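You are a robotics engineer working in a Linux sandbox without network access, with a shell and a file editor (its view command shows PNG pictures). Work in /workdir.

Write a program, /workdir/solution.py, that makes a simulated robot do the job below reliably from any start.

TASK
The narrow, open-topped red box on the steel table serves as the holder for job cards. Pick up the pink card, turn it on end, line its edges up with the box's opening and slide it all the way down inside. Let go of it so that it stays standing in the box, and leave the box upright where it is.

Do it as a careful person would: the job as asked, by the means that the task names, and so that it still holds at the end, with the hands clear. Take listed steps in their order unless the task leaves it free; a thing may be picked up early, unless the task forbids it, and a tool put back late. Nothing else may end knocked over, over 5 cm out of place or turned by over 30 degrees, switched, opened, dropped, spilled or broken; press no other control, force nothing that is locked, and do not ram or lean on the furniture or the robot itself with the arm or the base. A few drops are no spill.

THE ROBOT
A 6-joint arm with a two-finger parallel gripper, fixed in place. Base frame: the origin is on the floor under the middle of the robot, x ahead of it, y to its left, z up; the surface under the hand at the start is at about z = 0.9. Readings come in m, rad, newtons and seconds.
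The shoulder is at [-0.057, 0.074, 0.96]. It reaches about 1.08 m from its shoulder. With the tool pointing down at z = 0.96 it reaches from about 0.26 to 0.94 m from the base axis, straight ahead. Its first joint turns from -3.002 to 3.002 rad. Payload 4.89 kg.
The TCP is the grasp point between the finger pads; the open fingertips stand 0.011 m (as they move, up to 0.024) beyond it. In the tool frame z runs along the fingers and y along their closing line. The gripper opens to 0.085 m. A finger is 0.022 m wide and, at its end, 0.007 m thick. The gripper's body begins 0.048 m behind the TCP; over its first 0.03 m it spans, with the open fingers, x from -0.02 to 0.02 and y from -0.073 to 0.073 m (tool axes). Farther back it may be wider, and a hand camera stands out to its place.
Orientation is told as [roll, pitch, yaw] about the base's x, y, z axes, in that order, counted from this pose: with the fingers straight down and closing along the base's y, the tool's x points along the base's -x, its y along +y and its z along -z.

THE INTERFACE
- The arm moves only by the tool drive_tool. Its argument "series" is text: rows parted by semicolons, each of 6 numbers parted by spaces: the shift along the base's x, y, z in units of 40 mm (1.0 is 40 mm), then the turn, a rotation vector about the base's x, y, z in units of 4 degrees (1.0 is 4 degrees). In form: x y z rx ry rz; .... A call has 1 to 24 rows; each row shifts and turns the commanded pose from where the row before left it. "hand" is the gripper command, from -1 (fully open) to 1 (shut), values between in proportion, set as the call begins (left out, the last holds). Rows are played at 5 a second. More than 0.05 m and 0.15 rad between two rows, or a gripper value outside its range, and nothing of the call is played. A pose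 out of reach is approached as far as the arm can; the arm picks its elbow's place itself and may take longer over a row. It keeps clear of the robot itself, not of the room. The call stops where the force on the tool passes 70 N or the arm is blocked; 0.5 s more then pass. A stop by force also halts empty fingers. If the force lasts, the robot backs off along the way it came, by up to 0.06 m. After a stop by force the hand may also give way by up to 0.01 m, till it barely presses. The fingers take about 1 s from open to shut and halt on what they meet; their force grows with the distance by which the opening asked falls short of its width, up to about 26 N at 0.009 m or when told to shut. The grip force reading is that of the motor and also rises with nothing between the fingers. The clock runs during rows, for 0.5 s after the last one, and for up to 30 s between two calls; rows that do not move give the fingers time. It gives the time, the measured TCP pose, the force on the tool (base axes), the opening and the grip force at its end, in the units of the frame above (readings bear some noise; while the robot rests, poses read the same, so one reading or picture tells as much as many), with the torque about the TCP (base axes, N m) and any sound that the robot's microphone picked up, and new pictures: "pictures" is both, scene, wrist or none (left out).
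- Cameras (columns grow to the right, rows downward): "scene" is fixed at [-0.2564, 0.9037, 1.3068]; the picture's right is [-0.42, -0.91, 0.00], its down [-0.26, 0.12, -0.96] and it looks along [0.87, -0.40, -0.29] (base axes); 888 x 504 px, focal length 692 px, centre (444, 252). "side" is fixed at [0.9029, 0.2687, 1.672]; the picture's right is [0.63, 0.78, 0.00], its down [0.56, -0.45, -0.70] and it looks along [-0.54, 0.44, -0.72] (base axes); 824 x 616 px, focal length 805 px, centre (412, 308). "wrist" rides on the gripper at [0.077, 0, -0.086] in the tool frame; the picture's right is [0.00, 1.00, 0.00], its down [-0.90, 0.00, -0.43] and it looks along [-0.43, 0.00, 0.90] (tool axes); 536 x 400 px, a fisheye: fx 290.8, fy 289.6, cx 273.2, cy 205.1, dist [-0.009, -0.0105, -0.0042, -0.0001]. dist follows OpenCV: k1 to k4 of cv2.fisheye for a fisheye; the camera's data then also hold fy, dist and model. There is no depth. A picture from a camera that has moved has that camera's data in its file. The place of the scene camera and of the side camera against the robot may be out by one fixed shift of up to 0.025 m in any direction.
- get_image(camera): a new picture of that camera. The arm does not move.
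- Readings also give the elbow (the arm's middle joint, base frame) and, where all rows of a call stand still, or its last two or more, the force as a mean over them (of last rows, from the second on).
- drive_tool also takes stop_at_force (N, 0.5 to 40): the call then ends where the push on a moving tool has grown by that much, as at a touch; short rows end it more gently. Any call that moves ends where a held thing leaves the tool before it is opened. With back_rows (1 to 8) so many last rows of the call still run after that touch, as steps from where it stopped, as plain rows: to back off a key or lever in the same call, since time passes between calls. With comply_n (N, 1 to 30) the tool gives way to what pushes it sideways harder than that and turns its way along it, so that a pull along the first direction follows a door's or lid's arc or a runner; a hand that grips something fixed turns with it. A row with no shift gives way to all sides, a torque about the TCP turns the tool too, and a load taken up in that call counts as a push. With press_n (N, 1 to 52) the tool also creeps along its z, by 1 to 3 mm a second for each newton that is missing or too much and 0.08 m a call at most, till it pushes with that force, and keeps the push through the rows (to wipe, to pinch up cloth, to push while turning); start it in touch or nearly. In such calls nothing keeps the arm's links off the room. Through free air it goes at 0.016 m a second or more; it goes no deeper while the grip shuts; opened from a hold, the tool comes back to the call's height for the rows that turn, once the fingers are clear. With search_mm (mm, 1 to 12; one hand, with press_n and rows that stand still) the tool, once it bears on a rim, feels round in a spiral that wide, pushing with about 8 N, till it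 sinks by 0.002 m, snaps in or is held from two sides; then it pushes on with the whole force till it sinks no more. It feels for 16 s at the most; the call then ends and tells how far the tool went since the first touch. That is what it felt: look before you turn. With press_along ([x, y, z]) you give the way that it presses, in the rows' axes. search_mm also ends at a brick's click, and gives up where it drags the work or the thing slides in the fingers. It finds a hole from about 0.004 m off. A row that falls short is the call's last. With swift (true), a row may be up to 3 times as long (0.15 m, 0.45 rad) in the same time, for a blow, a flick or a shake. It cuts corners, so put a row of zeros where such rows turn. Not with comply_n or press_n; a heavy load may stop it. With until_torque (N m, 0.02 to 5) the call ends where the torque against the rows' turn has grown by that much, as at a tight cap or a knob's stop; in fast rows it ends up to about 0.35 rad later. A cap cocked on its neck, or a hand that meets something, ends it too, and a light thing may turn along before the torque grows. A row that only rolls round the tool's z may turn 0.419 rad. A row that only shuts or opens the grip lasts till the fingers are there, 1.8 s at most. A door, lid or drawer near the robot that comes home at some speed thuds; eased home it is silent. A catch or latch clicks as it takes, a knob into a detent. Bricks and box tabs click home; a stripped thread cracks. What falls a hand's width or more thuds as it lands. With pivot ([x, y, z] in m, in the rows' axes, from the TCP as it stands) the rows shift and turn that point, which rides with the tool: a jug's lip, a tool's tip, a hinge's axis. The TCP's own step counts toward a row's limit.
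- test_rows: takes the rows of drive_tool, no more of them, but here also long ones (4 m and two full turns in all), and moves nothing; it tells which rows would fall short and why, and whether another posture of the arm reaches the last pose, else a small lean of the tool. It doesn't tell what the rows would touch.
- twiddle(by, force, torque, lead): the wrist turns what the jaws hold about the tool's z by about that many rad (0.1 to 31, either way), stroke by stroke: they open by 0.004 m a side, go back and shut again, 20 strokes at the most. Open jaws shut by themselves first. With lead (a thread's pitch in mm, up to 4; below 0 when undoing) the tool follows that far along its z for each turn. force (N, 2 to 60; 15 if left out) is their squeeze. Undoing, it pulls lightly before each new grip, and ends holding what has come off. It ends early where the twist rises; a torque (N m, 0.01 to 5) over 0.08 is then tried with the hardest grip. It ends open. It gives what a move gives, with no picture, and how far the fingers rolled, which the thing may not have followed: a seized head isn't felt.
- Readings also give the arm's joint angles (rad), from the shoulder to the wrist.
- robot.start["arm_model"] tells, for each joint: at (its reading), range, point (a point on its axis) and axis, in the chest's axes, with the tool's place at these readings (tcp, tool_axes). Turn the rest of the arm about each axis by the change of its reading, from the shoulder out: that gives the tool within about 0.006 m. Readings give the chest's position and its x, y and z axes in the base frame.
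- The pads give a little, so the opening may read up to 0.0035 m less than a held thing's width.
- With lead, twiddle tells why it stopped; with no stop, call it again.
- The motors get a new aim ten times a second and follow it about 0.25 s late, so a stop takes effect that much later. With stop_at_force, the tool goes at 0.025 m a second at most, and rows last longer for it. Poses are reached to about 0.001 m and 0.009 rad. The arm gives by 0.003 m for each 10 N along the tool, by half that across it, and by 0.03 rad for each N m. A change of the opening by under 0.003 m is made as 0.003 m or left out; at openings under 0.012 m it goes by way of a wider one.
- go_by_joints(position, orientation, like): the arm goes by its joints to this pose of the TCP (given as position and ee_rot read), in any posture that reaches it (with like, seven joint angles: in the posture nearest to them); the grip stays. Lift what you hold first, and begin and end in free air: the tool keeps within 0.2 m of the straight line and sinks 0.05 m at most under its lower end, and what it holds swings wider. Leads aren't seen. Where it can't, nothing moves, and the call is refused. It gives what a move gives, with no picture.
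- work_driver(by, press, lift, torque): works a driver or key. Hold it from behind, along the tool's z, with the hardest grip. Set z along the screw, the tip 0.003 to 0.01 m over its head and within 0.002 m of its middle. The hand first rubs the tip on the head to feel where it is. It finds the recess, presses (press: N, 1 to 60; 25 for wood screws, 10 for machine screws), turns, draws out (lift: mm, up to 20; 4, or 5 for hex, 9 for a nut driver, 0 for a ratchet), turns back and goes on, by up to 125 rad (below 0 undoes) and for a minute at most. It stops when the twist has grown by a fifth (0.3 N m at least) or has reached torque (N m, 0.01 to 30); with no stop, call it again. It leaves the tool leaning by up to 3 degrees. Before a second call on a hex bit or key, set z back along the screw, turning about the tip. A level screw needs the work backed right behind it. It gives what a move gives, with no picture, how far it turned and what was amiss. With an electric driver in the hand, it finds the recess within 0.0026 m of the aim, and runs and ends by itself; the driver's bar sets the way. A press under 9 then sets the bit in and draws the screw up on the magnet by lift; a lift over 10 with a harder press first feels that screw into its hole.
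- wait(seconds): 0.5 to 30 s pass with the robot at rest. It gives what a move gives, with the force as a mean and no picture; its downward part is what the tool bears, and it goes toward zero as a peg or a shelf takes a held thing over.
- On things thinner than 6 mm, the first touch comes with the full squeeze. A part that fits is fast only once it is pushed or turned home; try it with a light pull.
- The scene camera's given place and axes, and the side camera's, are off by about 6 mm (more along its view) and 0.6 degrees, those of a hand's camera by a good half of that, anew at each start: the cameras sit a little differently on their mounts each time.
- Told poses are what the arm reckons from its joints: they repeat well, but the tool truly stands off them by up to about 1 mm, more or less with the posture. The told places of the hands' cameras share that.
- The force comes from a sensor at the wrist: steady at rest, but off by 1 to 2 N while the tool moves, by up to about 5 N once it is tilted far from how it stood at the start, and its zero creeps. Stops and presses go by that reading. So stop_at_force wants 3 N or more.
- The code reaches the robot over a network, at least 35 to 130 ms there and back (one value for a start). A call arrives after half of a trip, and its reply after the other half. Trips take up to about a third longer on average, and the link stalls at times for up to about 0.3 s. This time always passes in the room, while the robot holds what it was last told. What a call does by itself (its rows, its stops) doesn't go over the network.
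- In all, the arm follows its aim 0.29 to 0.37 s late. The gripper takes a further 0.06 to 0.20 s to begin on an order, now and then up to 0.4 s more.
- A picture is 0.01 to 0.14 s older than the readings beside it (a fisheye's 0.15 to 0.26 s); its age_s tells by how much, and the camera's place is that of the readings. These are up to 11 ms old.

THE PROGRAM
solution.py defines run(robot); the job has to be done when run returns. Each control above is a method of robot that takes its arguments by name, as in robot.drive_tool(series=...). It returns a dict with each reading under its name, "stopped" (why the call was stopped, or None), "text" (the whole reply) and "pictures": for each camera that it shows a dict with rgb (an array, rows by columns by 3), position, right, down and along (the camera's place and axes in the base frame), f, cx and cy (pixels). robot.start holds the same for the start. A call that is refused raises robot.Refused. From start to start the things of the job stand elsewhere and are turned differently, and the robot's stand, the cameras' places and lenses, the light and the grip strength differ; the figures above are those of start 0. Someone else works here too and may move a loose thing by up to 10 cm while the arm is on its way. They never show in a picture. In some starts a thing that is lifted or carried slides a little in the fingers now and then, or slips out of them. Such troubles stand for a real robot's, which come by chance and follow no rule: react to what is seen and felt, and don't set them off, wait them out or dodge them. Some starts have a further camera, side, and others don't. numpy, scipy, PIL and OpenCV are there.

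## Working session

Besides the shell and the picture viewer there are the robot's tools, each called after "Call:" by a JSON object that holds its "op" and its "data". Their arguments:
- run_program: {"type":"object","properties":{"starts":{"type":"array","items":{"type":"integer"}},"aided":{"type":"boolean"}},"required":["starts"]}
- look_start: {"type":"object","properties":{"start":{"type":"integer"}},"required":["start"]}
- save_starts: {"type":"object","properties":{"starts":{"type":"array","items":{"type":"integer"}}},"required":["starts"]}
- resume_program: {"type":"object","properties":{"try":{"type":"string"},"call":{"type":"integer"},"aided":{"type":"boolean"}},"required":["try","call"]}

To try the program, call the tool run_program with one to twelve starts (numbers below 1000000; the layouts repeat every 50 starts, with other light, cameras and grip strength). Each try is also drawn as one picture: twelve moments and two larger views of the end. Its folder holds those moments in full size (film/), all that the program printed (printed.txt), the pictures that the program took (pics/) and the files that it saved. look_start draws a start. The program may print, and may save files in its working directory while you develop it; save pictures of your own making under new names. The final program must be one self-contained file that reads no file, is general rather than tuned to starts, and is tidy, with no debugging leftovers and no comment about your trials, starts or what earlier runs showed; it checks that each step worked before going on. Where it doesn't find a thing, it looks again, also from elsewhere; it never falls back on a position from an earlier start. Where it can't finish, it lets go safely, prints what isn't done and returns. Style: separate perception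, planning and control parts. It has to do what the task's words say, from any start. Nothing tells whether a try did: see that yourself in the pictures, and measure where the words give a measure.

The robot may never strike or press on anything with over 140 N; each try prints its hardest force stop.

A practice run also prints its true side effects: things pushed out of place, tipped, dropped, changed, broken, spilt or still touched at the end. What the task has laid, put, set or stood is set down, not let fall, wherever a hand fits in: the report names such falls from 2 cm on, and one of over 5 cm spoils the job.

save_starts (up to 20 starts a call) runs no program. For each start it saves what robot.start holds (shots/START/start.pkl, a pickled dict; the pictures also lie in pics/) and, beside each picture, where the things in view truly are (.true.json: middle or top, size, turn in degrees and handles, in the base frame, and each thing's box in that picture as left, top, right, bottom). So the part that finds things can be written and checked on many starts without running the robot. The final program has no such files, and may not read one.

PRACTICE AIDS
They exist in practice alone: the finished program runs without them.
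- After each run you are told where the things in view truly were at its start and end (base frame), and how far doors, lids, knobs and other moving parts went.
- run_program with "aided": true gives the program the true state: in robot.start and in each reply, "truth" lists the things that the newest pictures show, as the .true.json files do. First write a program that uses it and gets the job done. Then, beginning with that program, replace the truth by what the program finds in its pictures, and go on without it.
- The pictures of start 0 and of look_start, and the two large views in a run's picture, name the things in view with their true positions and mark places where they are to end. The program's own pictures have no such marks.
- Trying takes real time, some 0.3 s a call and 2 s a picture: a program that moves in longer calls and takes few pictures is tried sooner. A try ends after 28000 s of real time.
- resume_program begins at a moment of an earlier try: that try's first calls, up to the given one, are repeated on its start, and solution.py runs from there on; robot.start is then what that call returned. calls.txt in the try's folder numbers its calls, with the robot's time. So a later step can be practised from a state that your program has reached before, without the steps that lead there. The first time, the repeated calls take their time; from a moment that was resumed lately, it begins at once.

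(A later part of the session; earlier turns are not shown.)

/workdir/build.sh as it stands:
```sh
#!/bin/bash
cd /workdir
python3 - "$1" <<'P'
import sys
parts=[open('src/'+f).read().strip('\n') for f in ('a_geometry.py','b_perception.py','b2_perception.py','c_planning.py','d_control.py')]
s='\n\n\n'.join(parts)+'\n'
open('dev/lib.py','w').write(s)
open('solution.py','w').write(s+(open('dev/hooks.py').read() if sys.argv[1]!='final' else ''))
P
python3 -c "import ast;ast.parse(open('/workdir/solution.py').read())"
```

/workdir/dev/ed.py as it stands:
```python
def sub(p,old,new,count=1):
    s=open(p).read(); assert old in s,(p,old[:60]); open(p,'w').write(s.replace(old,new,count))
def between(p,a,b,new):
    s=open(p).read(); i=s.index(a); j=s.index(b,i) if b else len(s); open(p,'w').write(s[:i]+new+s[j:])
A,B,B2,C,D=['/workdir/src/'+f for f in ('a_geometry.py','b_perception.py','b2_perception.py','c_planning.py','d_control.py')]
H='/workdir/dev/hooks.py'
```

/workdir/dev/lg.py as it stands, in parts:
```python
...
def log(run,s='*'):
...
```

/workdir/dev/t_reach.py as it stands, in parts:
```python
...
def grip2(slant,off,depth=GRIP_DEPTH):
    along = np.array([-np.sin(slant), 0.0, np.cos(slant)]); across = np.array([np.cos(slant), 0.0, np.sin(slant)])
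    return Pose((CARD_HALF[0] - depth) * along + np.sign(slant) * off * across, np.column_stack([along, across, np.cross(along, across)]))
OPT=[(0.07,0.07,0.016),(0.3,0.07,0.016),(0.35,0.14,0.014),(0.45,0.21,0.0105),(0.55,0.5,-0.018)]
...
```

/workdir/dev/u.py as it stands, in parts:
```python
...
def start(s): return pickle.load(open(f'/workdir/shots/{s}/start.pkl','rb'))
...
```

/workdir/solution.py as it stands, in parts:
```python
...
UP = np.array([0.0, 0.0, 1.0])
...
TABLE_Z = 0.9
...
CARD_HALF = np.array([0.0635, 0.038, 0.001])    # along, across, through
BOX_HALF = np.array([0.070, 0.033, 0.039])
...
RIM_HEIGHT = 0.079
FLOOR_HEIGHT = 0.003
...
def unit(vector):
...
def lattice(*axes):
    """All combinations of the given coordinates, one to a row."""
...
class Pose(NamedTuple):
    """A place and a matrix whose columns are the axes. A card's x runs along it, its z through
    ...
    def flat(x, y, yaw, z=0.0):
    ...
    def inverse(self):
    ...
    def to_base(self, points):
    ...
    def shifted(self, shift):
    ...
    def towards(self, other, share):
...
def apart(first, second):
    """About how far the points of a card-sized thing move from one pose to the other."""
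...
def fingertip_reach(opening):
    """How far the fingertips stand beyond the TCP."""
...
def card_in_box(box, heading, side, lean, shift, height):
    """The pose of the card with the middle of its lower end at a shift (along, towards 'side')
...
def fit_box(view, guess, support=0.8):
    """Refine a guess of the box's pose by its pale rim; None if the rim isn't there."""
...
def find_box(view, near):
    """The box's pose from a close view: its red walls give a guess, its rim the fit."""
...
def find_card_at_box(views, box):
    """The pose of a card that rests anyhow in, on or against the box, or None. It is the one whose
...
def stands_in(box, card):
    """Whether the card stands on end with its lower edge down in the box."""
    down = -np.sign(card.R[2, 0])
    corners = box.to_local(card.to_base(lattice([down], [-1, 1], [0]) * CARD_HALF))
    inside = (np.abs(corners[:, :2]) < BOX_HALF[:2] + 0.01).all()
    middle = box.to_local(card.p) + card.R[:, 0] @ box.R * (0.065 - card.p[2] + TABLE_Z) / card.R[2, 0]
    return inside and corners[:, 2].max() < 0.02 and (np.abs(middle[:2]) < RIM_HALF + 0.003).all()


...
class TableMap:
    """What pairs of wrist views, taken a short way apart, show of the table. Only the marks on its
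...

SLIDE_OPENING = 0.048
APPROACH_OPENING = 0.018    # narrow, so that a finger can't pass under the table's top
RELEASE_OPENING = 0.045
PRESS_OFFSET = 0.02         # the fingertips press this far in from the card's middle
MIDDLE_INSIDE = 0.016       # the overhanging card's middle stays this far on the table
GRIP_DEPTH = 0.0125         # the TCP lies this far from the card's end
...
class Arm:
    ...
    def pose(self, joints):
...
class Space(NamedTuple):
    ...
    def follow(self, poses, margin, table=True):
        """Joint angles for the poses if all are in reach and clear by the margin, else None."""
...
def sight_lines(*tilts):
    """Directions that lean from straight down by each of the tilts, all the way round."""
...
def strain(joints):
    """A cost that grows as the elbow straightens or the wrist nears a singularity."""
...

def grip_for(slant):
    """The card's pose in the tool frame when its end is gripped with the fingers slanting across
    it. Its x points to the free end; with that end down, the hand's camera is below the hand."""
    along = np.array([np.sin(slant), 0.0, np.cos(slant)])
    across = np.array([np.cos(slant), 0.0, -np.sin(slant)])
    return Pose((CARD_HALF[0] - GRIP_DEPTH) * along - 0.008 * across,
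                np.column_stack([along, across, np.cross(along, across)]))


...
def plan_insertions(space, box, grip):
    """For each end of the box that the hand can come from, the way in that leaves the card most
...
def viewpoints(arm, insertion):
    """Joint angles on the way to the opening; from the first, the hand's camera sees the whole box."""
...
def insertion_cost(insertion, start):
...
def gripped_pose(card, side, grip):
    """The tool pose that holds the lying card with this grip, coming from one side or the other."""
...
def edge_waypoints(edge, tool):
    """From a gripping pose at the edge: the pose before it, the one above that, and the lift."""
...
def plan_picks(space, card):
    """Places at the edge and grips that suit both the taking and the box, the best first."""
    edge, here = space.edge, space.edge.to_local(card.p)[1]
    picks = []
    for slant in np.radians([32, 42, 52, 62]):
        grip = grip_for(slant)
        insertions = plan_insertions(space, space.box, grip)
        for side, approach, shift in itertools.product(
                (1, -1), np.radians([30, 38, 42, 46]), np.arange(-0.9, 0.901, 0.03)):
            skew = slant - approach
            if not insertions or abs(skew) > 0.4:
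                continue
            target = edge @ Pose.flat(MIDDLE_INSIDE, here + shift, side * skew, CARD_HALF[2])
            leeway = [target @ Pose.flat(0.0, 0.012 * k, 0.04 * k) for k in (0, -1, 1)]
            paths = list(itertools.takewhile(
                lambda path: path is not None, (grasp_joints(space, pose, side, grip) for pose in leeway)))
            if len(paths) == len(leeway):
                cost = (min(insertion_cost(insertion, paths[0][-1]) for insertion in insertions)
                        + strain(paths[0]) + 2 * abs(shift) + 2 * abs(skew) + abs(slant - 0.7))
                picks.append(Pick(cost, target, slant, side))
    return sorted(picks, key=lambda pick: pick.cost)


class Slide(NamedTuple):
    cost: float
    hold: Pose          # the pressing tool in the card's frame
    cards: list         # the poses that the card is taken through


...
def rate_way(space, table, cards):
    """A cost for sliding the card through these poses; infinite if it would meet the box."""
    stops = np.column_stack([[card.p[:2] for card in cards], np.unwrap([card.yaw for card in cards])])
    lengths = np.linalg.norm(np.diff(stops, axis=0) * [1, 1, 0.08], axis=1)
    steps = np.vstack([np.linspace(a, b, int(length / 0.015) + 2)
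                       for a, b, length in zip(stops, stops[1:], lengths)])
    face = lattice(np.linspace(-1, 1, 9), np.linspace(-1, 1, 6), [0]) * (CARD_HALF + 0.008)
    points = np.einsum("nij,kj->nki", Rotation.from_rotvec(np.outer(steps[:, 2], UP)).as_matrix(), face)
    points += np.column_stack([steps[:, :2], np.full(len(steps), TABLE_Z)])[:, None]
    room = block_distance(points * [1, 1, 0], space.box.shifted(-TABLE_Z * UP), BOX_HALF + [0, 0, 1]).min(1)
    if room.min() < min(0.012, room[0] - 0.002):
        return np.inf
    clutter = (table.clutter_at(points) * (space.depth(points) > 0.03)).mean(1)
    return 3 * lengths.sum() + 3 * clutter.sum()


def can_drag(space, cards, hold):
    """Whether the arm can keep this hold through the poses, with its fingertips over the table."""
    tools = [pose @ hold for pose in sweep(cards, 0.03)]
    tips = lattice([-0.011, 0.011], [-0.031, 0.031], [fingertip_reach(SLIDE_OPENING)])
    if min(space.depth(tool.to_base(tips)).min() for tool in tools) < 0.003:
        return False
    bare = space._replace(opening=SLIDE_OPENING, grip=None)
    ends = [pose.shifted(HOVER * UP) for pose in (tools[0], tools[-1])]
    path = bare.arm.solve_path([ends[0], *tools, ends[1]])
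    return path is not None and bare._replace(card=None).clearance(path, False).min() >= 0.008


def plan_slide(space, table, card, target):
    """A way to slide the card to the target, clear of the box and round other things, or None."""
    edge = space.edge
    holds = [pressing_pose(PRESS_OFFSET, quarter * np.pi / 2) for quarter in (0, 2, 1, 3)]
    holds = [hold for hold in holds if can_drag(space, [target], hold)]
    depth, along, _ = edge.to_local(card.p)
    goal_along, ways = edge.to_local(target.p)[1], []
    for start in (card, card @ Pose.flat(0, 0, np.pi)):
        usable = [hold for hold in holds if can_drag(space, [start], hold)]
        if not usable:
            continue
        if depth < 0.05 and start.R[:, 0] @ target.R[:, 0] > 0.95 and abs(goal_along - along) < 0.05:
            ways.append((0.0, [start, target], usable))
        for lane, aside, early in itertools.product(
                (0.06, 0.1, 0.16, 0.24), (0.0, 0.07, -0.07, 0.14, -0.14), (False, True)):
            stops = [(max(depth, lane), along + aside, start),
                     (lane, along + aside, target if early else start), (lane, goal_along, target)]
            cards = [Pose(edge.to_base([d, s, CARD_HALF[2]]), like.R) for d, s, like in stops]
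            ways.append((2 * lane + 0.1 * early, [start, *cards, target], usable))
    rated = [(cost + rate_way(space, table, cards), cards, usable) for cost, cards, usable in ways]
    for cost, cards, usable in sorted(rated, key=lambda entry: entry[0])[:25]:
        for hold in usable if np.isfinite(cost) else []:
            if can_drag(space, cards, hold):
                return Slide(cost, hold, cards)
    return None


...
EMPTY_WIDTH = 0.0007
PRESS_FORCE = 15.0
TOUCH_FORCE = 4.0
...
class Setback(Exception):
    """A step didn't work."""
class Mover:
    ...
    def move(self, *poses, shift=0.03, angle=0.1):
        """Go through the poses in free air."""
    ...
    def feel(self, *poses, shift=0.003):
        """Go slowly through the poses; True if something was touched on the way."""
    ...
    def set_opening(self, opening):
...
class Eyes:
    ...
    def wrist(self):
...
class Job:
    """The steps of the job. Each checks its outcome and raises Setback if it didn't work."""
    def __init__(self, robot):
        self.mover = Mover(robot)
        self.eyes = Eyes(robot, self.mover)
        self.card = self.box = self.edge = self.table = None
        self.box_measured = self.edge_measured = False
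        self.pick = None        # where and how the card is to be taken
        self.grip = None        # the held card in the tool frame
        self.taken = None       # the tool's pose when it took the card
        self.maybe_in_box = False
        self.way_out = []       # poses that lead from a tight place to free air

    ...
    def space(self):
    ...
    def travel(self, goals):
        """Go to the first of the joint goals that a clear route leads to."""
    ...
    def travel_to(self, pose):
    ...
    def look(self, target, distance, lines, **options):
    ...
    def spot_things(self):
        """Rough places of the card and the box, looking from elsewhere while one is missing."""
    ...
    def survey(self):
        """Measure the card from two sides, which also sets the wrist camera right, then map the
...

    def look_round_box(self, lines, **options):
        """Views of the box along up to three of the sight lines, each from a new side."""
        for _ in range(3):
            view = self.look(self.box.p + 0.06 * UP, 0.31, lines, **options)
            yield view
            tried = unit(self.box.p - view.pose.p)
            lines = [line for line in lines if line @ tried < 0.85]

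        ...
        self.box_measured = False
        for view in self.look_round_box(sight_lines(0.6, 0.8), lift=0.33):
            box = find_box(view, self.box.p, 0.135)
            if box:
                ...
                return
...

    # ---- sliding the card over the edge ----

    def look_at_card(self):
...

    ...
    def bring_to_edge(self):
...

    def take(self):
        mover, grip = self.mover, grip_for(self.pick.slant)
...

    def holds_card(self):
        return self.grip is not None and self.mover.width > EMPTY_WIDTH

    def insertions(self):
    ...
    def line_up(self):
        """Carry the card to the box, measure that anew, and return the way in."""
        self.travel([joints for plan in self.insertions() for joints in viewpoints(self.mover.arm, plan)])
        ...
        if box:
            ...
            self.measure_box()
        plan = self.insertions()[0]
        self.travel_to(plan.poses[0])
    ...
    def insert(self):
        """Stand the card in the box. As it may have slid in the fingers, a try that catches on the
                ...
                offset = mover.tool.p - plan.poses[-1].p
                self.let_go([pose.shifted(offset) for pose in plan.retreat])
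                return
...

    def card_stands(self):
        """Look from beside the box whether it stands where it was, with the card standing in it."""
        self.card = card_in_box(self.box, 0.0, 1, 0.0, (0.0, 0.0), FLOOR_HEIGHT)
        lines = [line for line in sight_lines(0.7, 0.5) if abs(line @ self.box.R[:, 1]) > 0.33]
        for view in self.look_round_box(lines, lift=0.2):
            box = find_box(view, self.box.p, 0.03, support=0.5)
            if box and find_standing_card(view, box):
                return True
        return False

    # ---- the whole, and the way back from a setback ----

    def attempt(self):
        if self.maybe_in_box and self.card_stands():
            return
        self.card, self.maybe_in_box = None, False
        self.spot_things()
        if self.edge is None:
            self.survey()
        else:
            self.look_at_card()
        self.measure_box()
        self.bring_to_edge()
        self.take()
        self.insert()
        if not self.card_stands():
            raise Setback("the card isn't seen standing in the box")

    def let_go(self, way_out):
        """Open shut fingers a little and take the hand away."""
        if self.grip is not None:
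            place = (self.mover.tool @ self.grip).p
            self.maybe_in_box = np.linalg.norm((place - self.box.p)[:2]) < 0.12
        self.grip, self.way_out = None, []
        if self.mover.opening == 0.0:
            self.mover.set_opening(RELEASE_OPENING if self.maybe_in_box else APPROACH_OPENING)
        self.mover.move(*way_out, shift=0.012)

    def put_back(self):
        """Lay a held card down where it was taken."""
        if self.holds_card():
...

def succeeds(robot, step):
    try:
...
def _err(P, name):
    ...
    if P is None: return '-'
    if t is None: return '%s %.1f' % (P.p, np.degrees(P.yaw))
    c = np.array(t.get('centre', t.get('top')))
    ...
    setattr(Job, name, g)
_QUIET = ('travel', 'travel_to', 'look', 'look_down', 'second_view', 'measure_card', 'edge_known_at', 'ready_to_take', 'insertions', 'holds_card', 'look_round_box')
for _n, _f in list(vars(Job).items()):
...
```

```bash
cd /workdir; python - <<'E'
import sys; sys.path.insert(0,'/workdir/dev')
from ed import *
between(B,"    inside = (np.abs(corners[:, :2]) < BOX_HALF[:2] + 0.01)",None,'''    return (np.abs(corners[:, :2]) < BOX_HALF[:2] + 0.002).all() and corners[:, 2].max() < 0.02
''')
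sub(C,"SLIDE_OPENING = 0.048\n","SLIDE_OPENING = 0.056\n")
sub(C,"RELEASE_OPENING = 0.045\n","REGRASP_OPENING = 0.028\nRELEASE_OPENING = 0.045\nSLANTS = np.radians([32, 42, 52, 62])\n")
sub(C,"for slant in np.radians([32, 42, 52, 62]):","for slant in SLANTS:")
sub(C,"def grip_for(slant):","def grip_for(slant, depth=GRIP_DEPTH):")
sub(C,"Pose((CARD_HALF[0] - GRIP_DEPTH) * along","Pose((CARD_HALF[0] - depth) * along")
sub(C,"    tips = lattice([-0.011, 0.011], [-0.031, 0.031], [fingertip_reach(SLIDE_OPENING)])","    tips = lattice([-0.011, 0.011], [-0.035, 0.035], [fingertip_reach(SLIDE_OPENING)])")
sub(C,'''    """A cost for sliding the card through these poses; infinite if it would meet the box."""
    stops = np.column_stack([[card.p[:2] for card in cards], np.unwrap([card.yaw for card in cards])])
    lengths = np.linalg.norm(np.diff(stops, axis=0) * [1, 1, 0.08], axis=1)
''','''    """A cost for sliding the card through these poses; infinite if it would meet the box. Turning
    on the spot costs more than turning on the way, as the fingertips slip more easily then."""
    stops = np.column_stack([[card.p[:2] for card in cards], np.unwrap([card.yaw for card in cards])])
    legs = np.diff(stops, axis=0)
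    lengths = np.linalg.norm(legs * [1, 1, 0.08], axis=1)
    on_the_spot = np.maximum(np.abs(legs[:, 2]) - 10 * np.hypot(legs[:, 0], legs[:, 1]), 0)
''')
sub(C,"    return 3 * lengths.sum() + 3 * clutter.sum()","    return 3 * lengths.sum() + 0.8 * on_the_spot.sum() + 3 * clutter.sum()")
between(C,"        for lane, aside, early in","    rated = [(cost + rate_way",'''        for lane, aside, turned in itertools.product(
                (0.06, 0.1, 0.16, 0.24), (0.0, 0.07, -0.07, 0.14, -0.14),
                [(0, 0, 1), (0, 1, 1), (0.5, 0.5, 1)]):
            stops = [(max(depth, lane), along + aside), (lane, along + aside), (lane, goal_along)]
            cards = [Pose(edge.to_base([*stop, CARD_HALF[2]]), start.towards(target, share).R)
                     for stop, share in zip(stops, turned)]
            ways.append((2 * lane, [start, *cards, target], usable))
''')
sub(C,"key=lambda entry: entry[0])[:25]:","key=lambda entry: entry[0])[:35]:")
sub(C,"class Slide(NamedTuple):",'''def plan_regrasp(space, card):
    """For a card that is propped on the box: a grip on a free end, and the tool's poses before
    taking it, at it and lifted; or None."""
    opened, options = space._replace(opening=REGRASP_OPENING, card=None), []
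    for slant, depth, x, y in itertools.product(SLANTS, (GRIP_DEPTH, 0.003), (1, -1), (1, -1)):
        grip = grip_for(slant, depth)
        tool = Pose(card.p, card.R * [x, y, x * y]) @ grip.inverse()
        poses = [tool.shifted(-0.055 * tool.R[:, 2]), tool, tool.shifted((RIM_HEIGHT + 0.03) * UP)]
        joints = opened.follow(poses, 0.002)
        for insertion in [] if joints is None else plan_insertions(space, space.box, grip):
            options.append((insertion_cost(insertion, joints[-1]) + strain(joints) - 100 * depth,
                            (grip, poses)))
    return min(options, key=lambda option: option[0])[1] if options else None


class Slide(NamedTuple):''')
# control
sub(D,"PRESS_FORCE = 15.0","PRESS_FORCE = 11.0")
sub(D,'''        self.taken = None       # the tool's pose when it took the card
        self.maybe_in_box = False
''','''        self.taken = None       # the tool's pose when it took the card at the table's edge
        self.was_held = False
''')
between(D,"    def look_round_box(","    # ---- sliding",'''    def look_round_box(self, lift):
        """Views of the box from up to three sides."""
        lines = sight_lines(0.6, 0.8)
        for _ in range(3):
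            view = self.look(self.box.p + 0.055 * UP, 0.31, lines, lift=lift)
            yield view
            tried = unit((self.box.p - view.pose.p) * [1, 1, 0])
            lines = [line for line in lines if unit(line * [1, 1, 0]) @ tried < 0.7]

    def measure_box(self):
        self.box_measured = False
        for view in self.look_round_box(0.33):
            box = find_box(view, self.box.p)
            if box:
                self.box, self.box_measured = box, True
                return
        raise Setback("the box isn't where it was")

    def inspect_box(self):
        """The card's pose if it rests in, on or against the box; else None."""
        self.card = card_in_box(self.box, 0.0, 1, 0.0, (0.0, 0.0), FLOOR_HEIGHT)
        card = find_card_at_box(list(self.look_round_box(0.2)), self.box)
        self.card = card if card and card.p[2] > TABLE_Z + 0.012 else None
        return self.card

''')
between(D,"    def take(self):","    def holds_card(",'''    def grasp(self, grip, tool, lifted):
        mover = self.mover
        if mover.feel(tool):
            raise Setback("the fingers met something on their way to the card")
        mover.set_opening(0.0)
        if not EMPTY_WIDTH < mover.width < 0.006:
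            raise Setback("the fingers didn't close on the card")
        self.card, self.grip, self.was_held, self.way_out = None, grip, True, []
        mover.move(lifted, shift=0.02)

    def take_from_table(self):
        self.spot_things()
        if self.edge is None:
            self.survey()
        else:
            self.look_at_card()
        self.measure_box()
        self.bring_to_edge()
        grip = grip_for(self.pick.slant)
        self.taken = gripped_pose(self.card, self.pick.side, grip)
        before, above, lifted = edge_waypoints(self.edge, self.taken)
        self.mover.set_opening(APPROACH_OPENING)
        self.travel_to(above)
        self.mover.move(before, shift=0.015)
        self.way_out = [before, above]
        self.grasp(grip, self.taken, lifted)

    def take_from_box(self):
        plan = plan_regrasp(self.space, self.card)
        if plan is None:
            raise Setback("the card leans on the box with no end free to take")
        grip, (before, tool, lifted) = plan
        self.mover.set_opening(REGRASP_OPENING)
        self.travel_to(before)
        self.taken, self.way_out = None, [before]
        self.grasp(grip, tool, lifted)

''')
between(D,'        """Carry the card to the box, measure','        plan = self.insertions()[0]','''        """Carry the card over the box, making sure that this is still there; returns the way in."""
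        self.travel([joints for plan in self.insertions() for joints in viewpoints(self.mover.arm, plan)])
        box = fit_box(self.eyes.wrist(), self.box, support=0.7)
        if box is None or apart(box, self.box) > 0.01:
            self.measure_box()
''')
sub(D,"self.let_go([pose.shifted(offset) for pose in plan.retreat])","self.let_go(RELEASE_OPENING, [pose.shifted(offset) for pose in plan.retreat])")
between(D,"    def card_stands(self):","def succeeds(",'''    def card_stands(self):
        card = self.inspect_box()
        return card is not None and stands_in(self.box, card)

    # ---- the whole, and the way back from a setback ----

    def attempt(self):
        if self.was_held and self.card_stands():
            return
        if self.was_held and self.card:
            self.take_from_box()
        else:
            self.take_from_table()
        self.insert()
        if not self.card_stands():
            raise Setback("the card isn't seen standing in the box")

    def let_go(self, opening, way_out):
        """Open the fingers if they are shut, and take the hand away."""
        self.grip, self.way_out = None, []
        if self.mover.opening == 0.0:
            self.mover.set_opening(opening)
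        self.mover.move(*way_out, shift=0.012)

    def put_back(self):
        """Lay a held card down where it was taken."""
        if self.holds_card() and self.taken:
            before, above, lifted = edge_waypoints(self.edge, self.taken)
            self.travel_to(lifted)
            self.mover.feel(self.taken)
            self.let_go(APPROACH_OPENING, [before, above])

    def clear_hand(self):
        """Set a card that is still held on whatever lies below it, and lift the hand clear."""
        tool = self.mover.tool
        if self.holds_card():
            self.mover.feel(tool.shifted((TABLE_Z - tool.p[2]) * UP))
        self.let_go(APPROACH_OPENING, self.way_out or [tool.shifted(0.04 * UP)])


''')
sub(H,"'look_round_box')","'look_round_box', 'card_stands')")
sub(H,"""    if t is None: return '%s %.1f'""","""    if t is not None and abs(P.R[2, 2]) < 0.99: return 'err3 %s tilt %.0f' % (np.round(1000 * (P.p - np.array(t['centre'])), 1), np.degrees(np.arccos(abs(P.R[2, 2]))))
    if t is None: return '%s %.1f'""")
E
./build.sh dev; cat >> solution.py <<'E'
_init = Job.__init__
def _init2(self, robot):
    _init(self, robot)
    self.box = Pose.flat(0.5301, 0.4113, np.radians(86.3), 0.9); self.box_measured = self.edge_measured = self.was_held = True
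    self.edge = Pose.flat(0.2586 * np.cos(0.0464), 0.2586 * np.sin(0.0464), 0.0464, 0.9) @ Pose.flat(0, 0.45, 0); self.eyes.wrist_error = np.array([0.0014, 0.0022, 0]); self.mover.opening = 0.0445
    self.table = TableMap(self.box.p)
Job.__init__ = _init2
E
```

```text
(no output)
```

Call:
{"op": "resume_program", "data": {"try": "021_start51", "call": 83, "aided": true}}

```text
start 51: the program ran to its end; ended at 135 s after 0 calls; force stops 0; side effects: none; picture: runs/026_start51/film.png
truly, at the start (base frame, m): job card middle [0.299, 0.314, 0.901], turned -72.0 degrees; tea box top [0.53, 0.412, 0.903], turned 86.0 degrees; tea box middle [0.53, 0.412, 0.939], turned 86.0 degrees; type plate middle [0.6, 0.237, 0.902], turned 0.0 degrees
truly, at the end (base frame, m): job card middle [0.496, 0.422, 0.962], turned -4.0 degrees; tea box top [0.53, 0.412, 0.903], turned 86.0 degrees; tea box middle [0.53, 0.412, 0.939], turned 86.0 degrees; type plate middle [0.6, 0.237, 0.902], turned 0.0 degrees
CRASH bot))
    ~~~~^^^^^^^^^^^^^^^
  File "solution.py", line 1575, in run
    job = Job(robot)
  File "solution.py", line 1685, in _init2
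    _init(self, robot)
    ~~~~~^^^^^^^^^^^^^
  File "solution.py", line 1246, in __init__
    self.eyes = Eyes(robot, self.mover)
                ~~~~^^^^^^^^^^^^^^^^^^^
  File "solution.py", line 1227, in __init__
    self.mount = mover.tool.inverse() @ View(pictures["wrist"]).pose
                                             ~~~~~~~~^^^^^^^^^
KeyError: 'wrist'

END tilt 102 [0.9, 1.025]
```

```bash
cd /workdir; cat > dev/mkres.py <<'E'
"""usage: mkres.py run start call [extra python]; appends the job's state at that call to a dev build"""
import sys,subprocess; sys.path.insert(0,'/workdir/dev')
subprocess.run(['/workdir/build.sh','dev'])
from lg import *
run,s,call=map(int,sys.argv[1:4]); L,st=log(run,s)
e=[e for e in L if e['n']<=call][-1]; P=lambda k: 'None' if e['job'][k] is None else 'Pose(np.array(%r), np.array(%r))'%(e['job'][k].p.tolist(),e['job'][k].R.tolist())
open('/workdir/solution.py','a').write('''
_init = Job.__init__
def _init2(self, robot):
    _JOB[0] = self; self.grip = None
    robot.start['pictures'] = {n: robot._r.get_image(camera=n)['pictures'][n] for n in %r}
    _init(self, robot)
    self.box, self.edge = %s, %s
    self.box_measured = self.edge_measured = self.was_held = True
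    self.eyes.wrist_error = np.array(%r); self.mover.opening = round(self.mover.width, 2)
    self.table = TableMap(self.box.p)
    %s
Job.__init__ = _init2
'''%(list(st['pictures']),P('box'),P('edge'),e['werr'].tolist(),(sys.argv[4] if len(sys.argv)>4 else '').replace('GRIP',P('grip'))))
E
python dev/mkres.py 21 51 83
```

```text
(no output)
```

Call:
{"op": "resume_program", "data": {"try": "021_start51", "call": 83, "aided": true}}

```text
start 51: the program ran to its end; ended at 210 s after 58 calls; force stops 0; side effects: none; picture: runs/027_start51/film.png
truly, at the start (base frame, m): job card middle [0.299, 0.314, 0.901], turned -72.0 degrees; tea box top [0.53, 0.412, 0.903], turned 86.0 degrees; tea box middle [0.53, 0.412, 0.939], turned 86.0 degrees; type plate middle [0.6, 0.237, 0.902], turned 0.0 degrees
truly, at the end (base frame, m): job card middle [0.511, 0.414, 0.966], turned 176.0 degrees; tea box top [0.535, 0.412, 0.903], turned 87.0 degrees; tea box middle [0.535, 0.412, 0.939], turned 87.0 degrees; type plate middle [0.6, 0.237, 0.902], turned 0.0 degrees
Setback: the card isn't seen standing in the box.
Done: the card stands in the box.
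END tilt 85 [0.903, 1.03]
```

```bash
cd /workdir; ls; wc -l src/*; cat runs/027_start51/dev.txt | tail -60
```

```text
build.sh
dev
pics
runs
sheet.py
shots
solution.py
src
start0
summ.py
  110 src/a_geometry.py
  100 src/b2_perception.py
  375 src/b_perception.py
  536 src/c_planning.py
  457 src/d_control.py
 1578 total
    #16 t158.0 rows19 {'stop_at_force': 4.0} [0.5071, 0.413, 1.0128] F [0.7, 0.0, 0.9] w 0.0283 0.0  
    #17 t160.3 rows6 {'hand': 1.0} [0.5069, 0.4129, 1.0125] F [0.6, -0.5, 0.9] w 0.0025 22.7  
      TRUE job card [0.496 0.422 0.963] yaw -3.0 tilt 103 [0.9, 1.025] 
      TRUE tea box [0.535 0.412 0.903] yaw 87.0 tilt None None 
    #18 t162.5 rows7  [0.5081, 0.4127, 1.1217] F [0.4, 0.3, 0.1] w 0.0025 22.0  
      TRUE job card [0.496 0.422 1.067] yaw -8.0 tilt 103 [1.005, 1.13] INHAND [ 5.2 -0.3  0.1] ext 0.124
<<< grasp cpu 0.0 | card - | box err -4.9 -0.7 mm -0.7 deg | edge 0.2586 2.66  | werr [1.3766 2.2043]
<< take_from_box cpu 0.1 | card - | box err -4.9 -0.7 mm -0.7 deg | edge 0.2586 2.66  | werr [1.3766 2.2043]
>> insert
>>> line_up
    #20 t164.7 rows5  [0.5121, 0.3364, 1.1235] F [0.6, 0.2, -0.1] w 0.0025 21.7  
      TRUE job card [0.517 0.344 1.068] yaw -176.0 tilt 86 [1.004, 1.132] INHAND [ 4.6 -0.1 -0.4] ext 0.127
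    #22 picture wrist
    #24 t168.0 rows5  [0.5216, 0.4037, 1.1233] F [0.4, -0.1, -0.2] w 0.0025 22.4  
      TRUE job card [0.526 0.412 1.068] yaw -172.0 tilt 86 [1.004, 1.132] INHAND [ 4.5 -0.4 -0.1] ext 0.127
<<< line_up cpu 0.7 | card - | box err -4.9 -0.7 mm -0.7 deg | edge 0.2586 2.66  | werr [1.3766 2.2043]
>>> lower
    #25 t173.5 rows24 {'stop_at_force': 4.0} [0.5089, 0.4054, 1.0298] F [0.5, 0.4, -0.1] w 0.0025 21.8  
      TRUE job card [0.513 0.414 0.974] yaw -172.0 tilt 86 [0.91, 1.038] INHAND [ 4.9 -0.7  0.4] ext 0.127
    #26 t175.0 rows8 {'stop_at_force': 4.0} [0.507, 0.4055, 1.0222] F [0.6, 0.6, 0.8] w 0.0025 22.2 stopped in row 4: the force on the tool changed by as much as was asked; the commanded pose now lies on the row's line, as far along as the tool got 
      TRUE job card [0.512 0.414 0.967] yaw -177.0 tilt 86 [0.903, 1.03] INHAND [ 4.4 -0.7 -0.7] ext 0.127
      TRUE job card [0.512 0.413 0.967] yaw -178.0 tilt 86 [0.903, 1.031] INHAND [ 4.6  0.3 -0.5] ext 0.127
    #28 picture wrist
<<< lower cpu 0.2 | card - | box err -4.9 -0.7 mm -0.7 deg | edge 0.2586 2.66  | werr [1.3766 2.2043]
>>> let_go
    #29 t178.8 rows6 {'hand': -0.06} [0.5071, 0.4055, 1.0224] F [0.6, 0.3, 0.2] w 0.0448 0.1  
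      TRUE job card [0.511 0.414 0.966] yaw 176.0 tilt 85 [0.903, 1.03] 
    #30 t181.5 rows10  [0.4792, 0.3538, 1.0994] F [0.6, 0.5, 0.2] w 0.0448 0.0  
<<< let_go cpu 0.0 | card - | box err -4.9 -0.7 mm -0.7 deg | edge 0.2586 2.66  | werr [1.3766 2.2043]
<< insert cpu 0.8 | card - | box err -4.9 -0.7 mm -0.7 deg | edge 0.2586 2.66  | werr [1.3766 2.2043]
>>> inspect_box
    #32 t184.2 rows9  [0.4916, 0.3237, 1.1478] F [0.7, 0.5, -0.3] w 0.0448 0.2  
    #34 picture wrist
    #36 t188.9 rows13  [0.4574, 0.3873, 1.156] F [-0.1, 0.4, -1.0] w 0.0448 0.1  
    #38 picture wrist
    #40 t193.5 rows13  [0.4588, 0.4366, 1.1556] F [-0.3, -0.2, -1.3] w 0.0448 0.0  
    #42 picture wrist
   cover 0.37 purity 0.73 hull 357
<<< inspect_box cpu 1.1 | card - | box err -4.9 -0.7 mm -0.7 deg | edge 0.2586 2.66  | werr [1.3766 2.2043]
< attempt cpu 3.3 | card - | box err -4.9 -0.7 mm -0.7 deg | edge 0.2586 2.66  | werr [1.3766 2.2043]
Setback: the card isn't seen standing in the box.
> put_back
< put_back cpu 0.0 | card - | box err -4.9 -0.7 mm -0.7 deg | edge 0.2586 2.66  | werr [1.3766 2.2043]
> clear_hand
>> let_go
    #43 t197.3 rows5  [0.4586, 0.4366, 1.1955] F [0.1, 0.1, -1.0] w 0.0448 0.1  
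<< let_go cpu 0.0 | card - | box err -4.9 -0.7 mm -0.7 deg | edge 0.2586 2.66  | werr [1.3766 2.2043]
< clear_hand cpu 0.0 | card - | box err -4.9 -0.7 mm -0.7 deg | edge 0.2586 2.66  | werr [1.3766 2.2043]
> attempt
>>> inspect_box
    #45 t200.3 rows10  [0.4555, 0.4264, 1.1562] F [-0.5, 0.7, -0.7] w 0.0448 0.2  
    #47 picture wrist
    #49 t204.1 rows9  [0.4926, 0.3479, 1.1577] F [-0.3, 0.4, -0.2] w 0.0448 0.1  
    #51 picture wrist
    #53 t208.6 rows12  [0.5554, 0.3388, 1.1557] F [0.3, -0.1, 0.0] w 0.0448 0.0  
    #55 picture wrist
   cover 0.50 purity 0.86 hull 310
<<< inspect_box cpu 1.2 | card err3 [ 2.4 -2.6  1.1] tilt 84 | box err -4.9 -0.7 mm -0.7 deg | edge 0.2586 2.66 depth 0.2733 | werr [1.3766 2.2043]
< attempt cpu 1.2 | card err3 [ 2.4 -2.6  1.1] tilt 84 | box err -4.9 -0.7 mm -0.7 deg | edge 0.2586 2.66 depth 0.2733 | werr [1.3766 2.2043]
Done: the card stands in the box.
```

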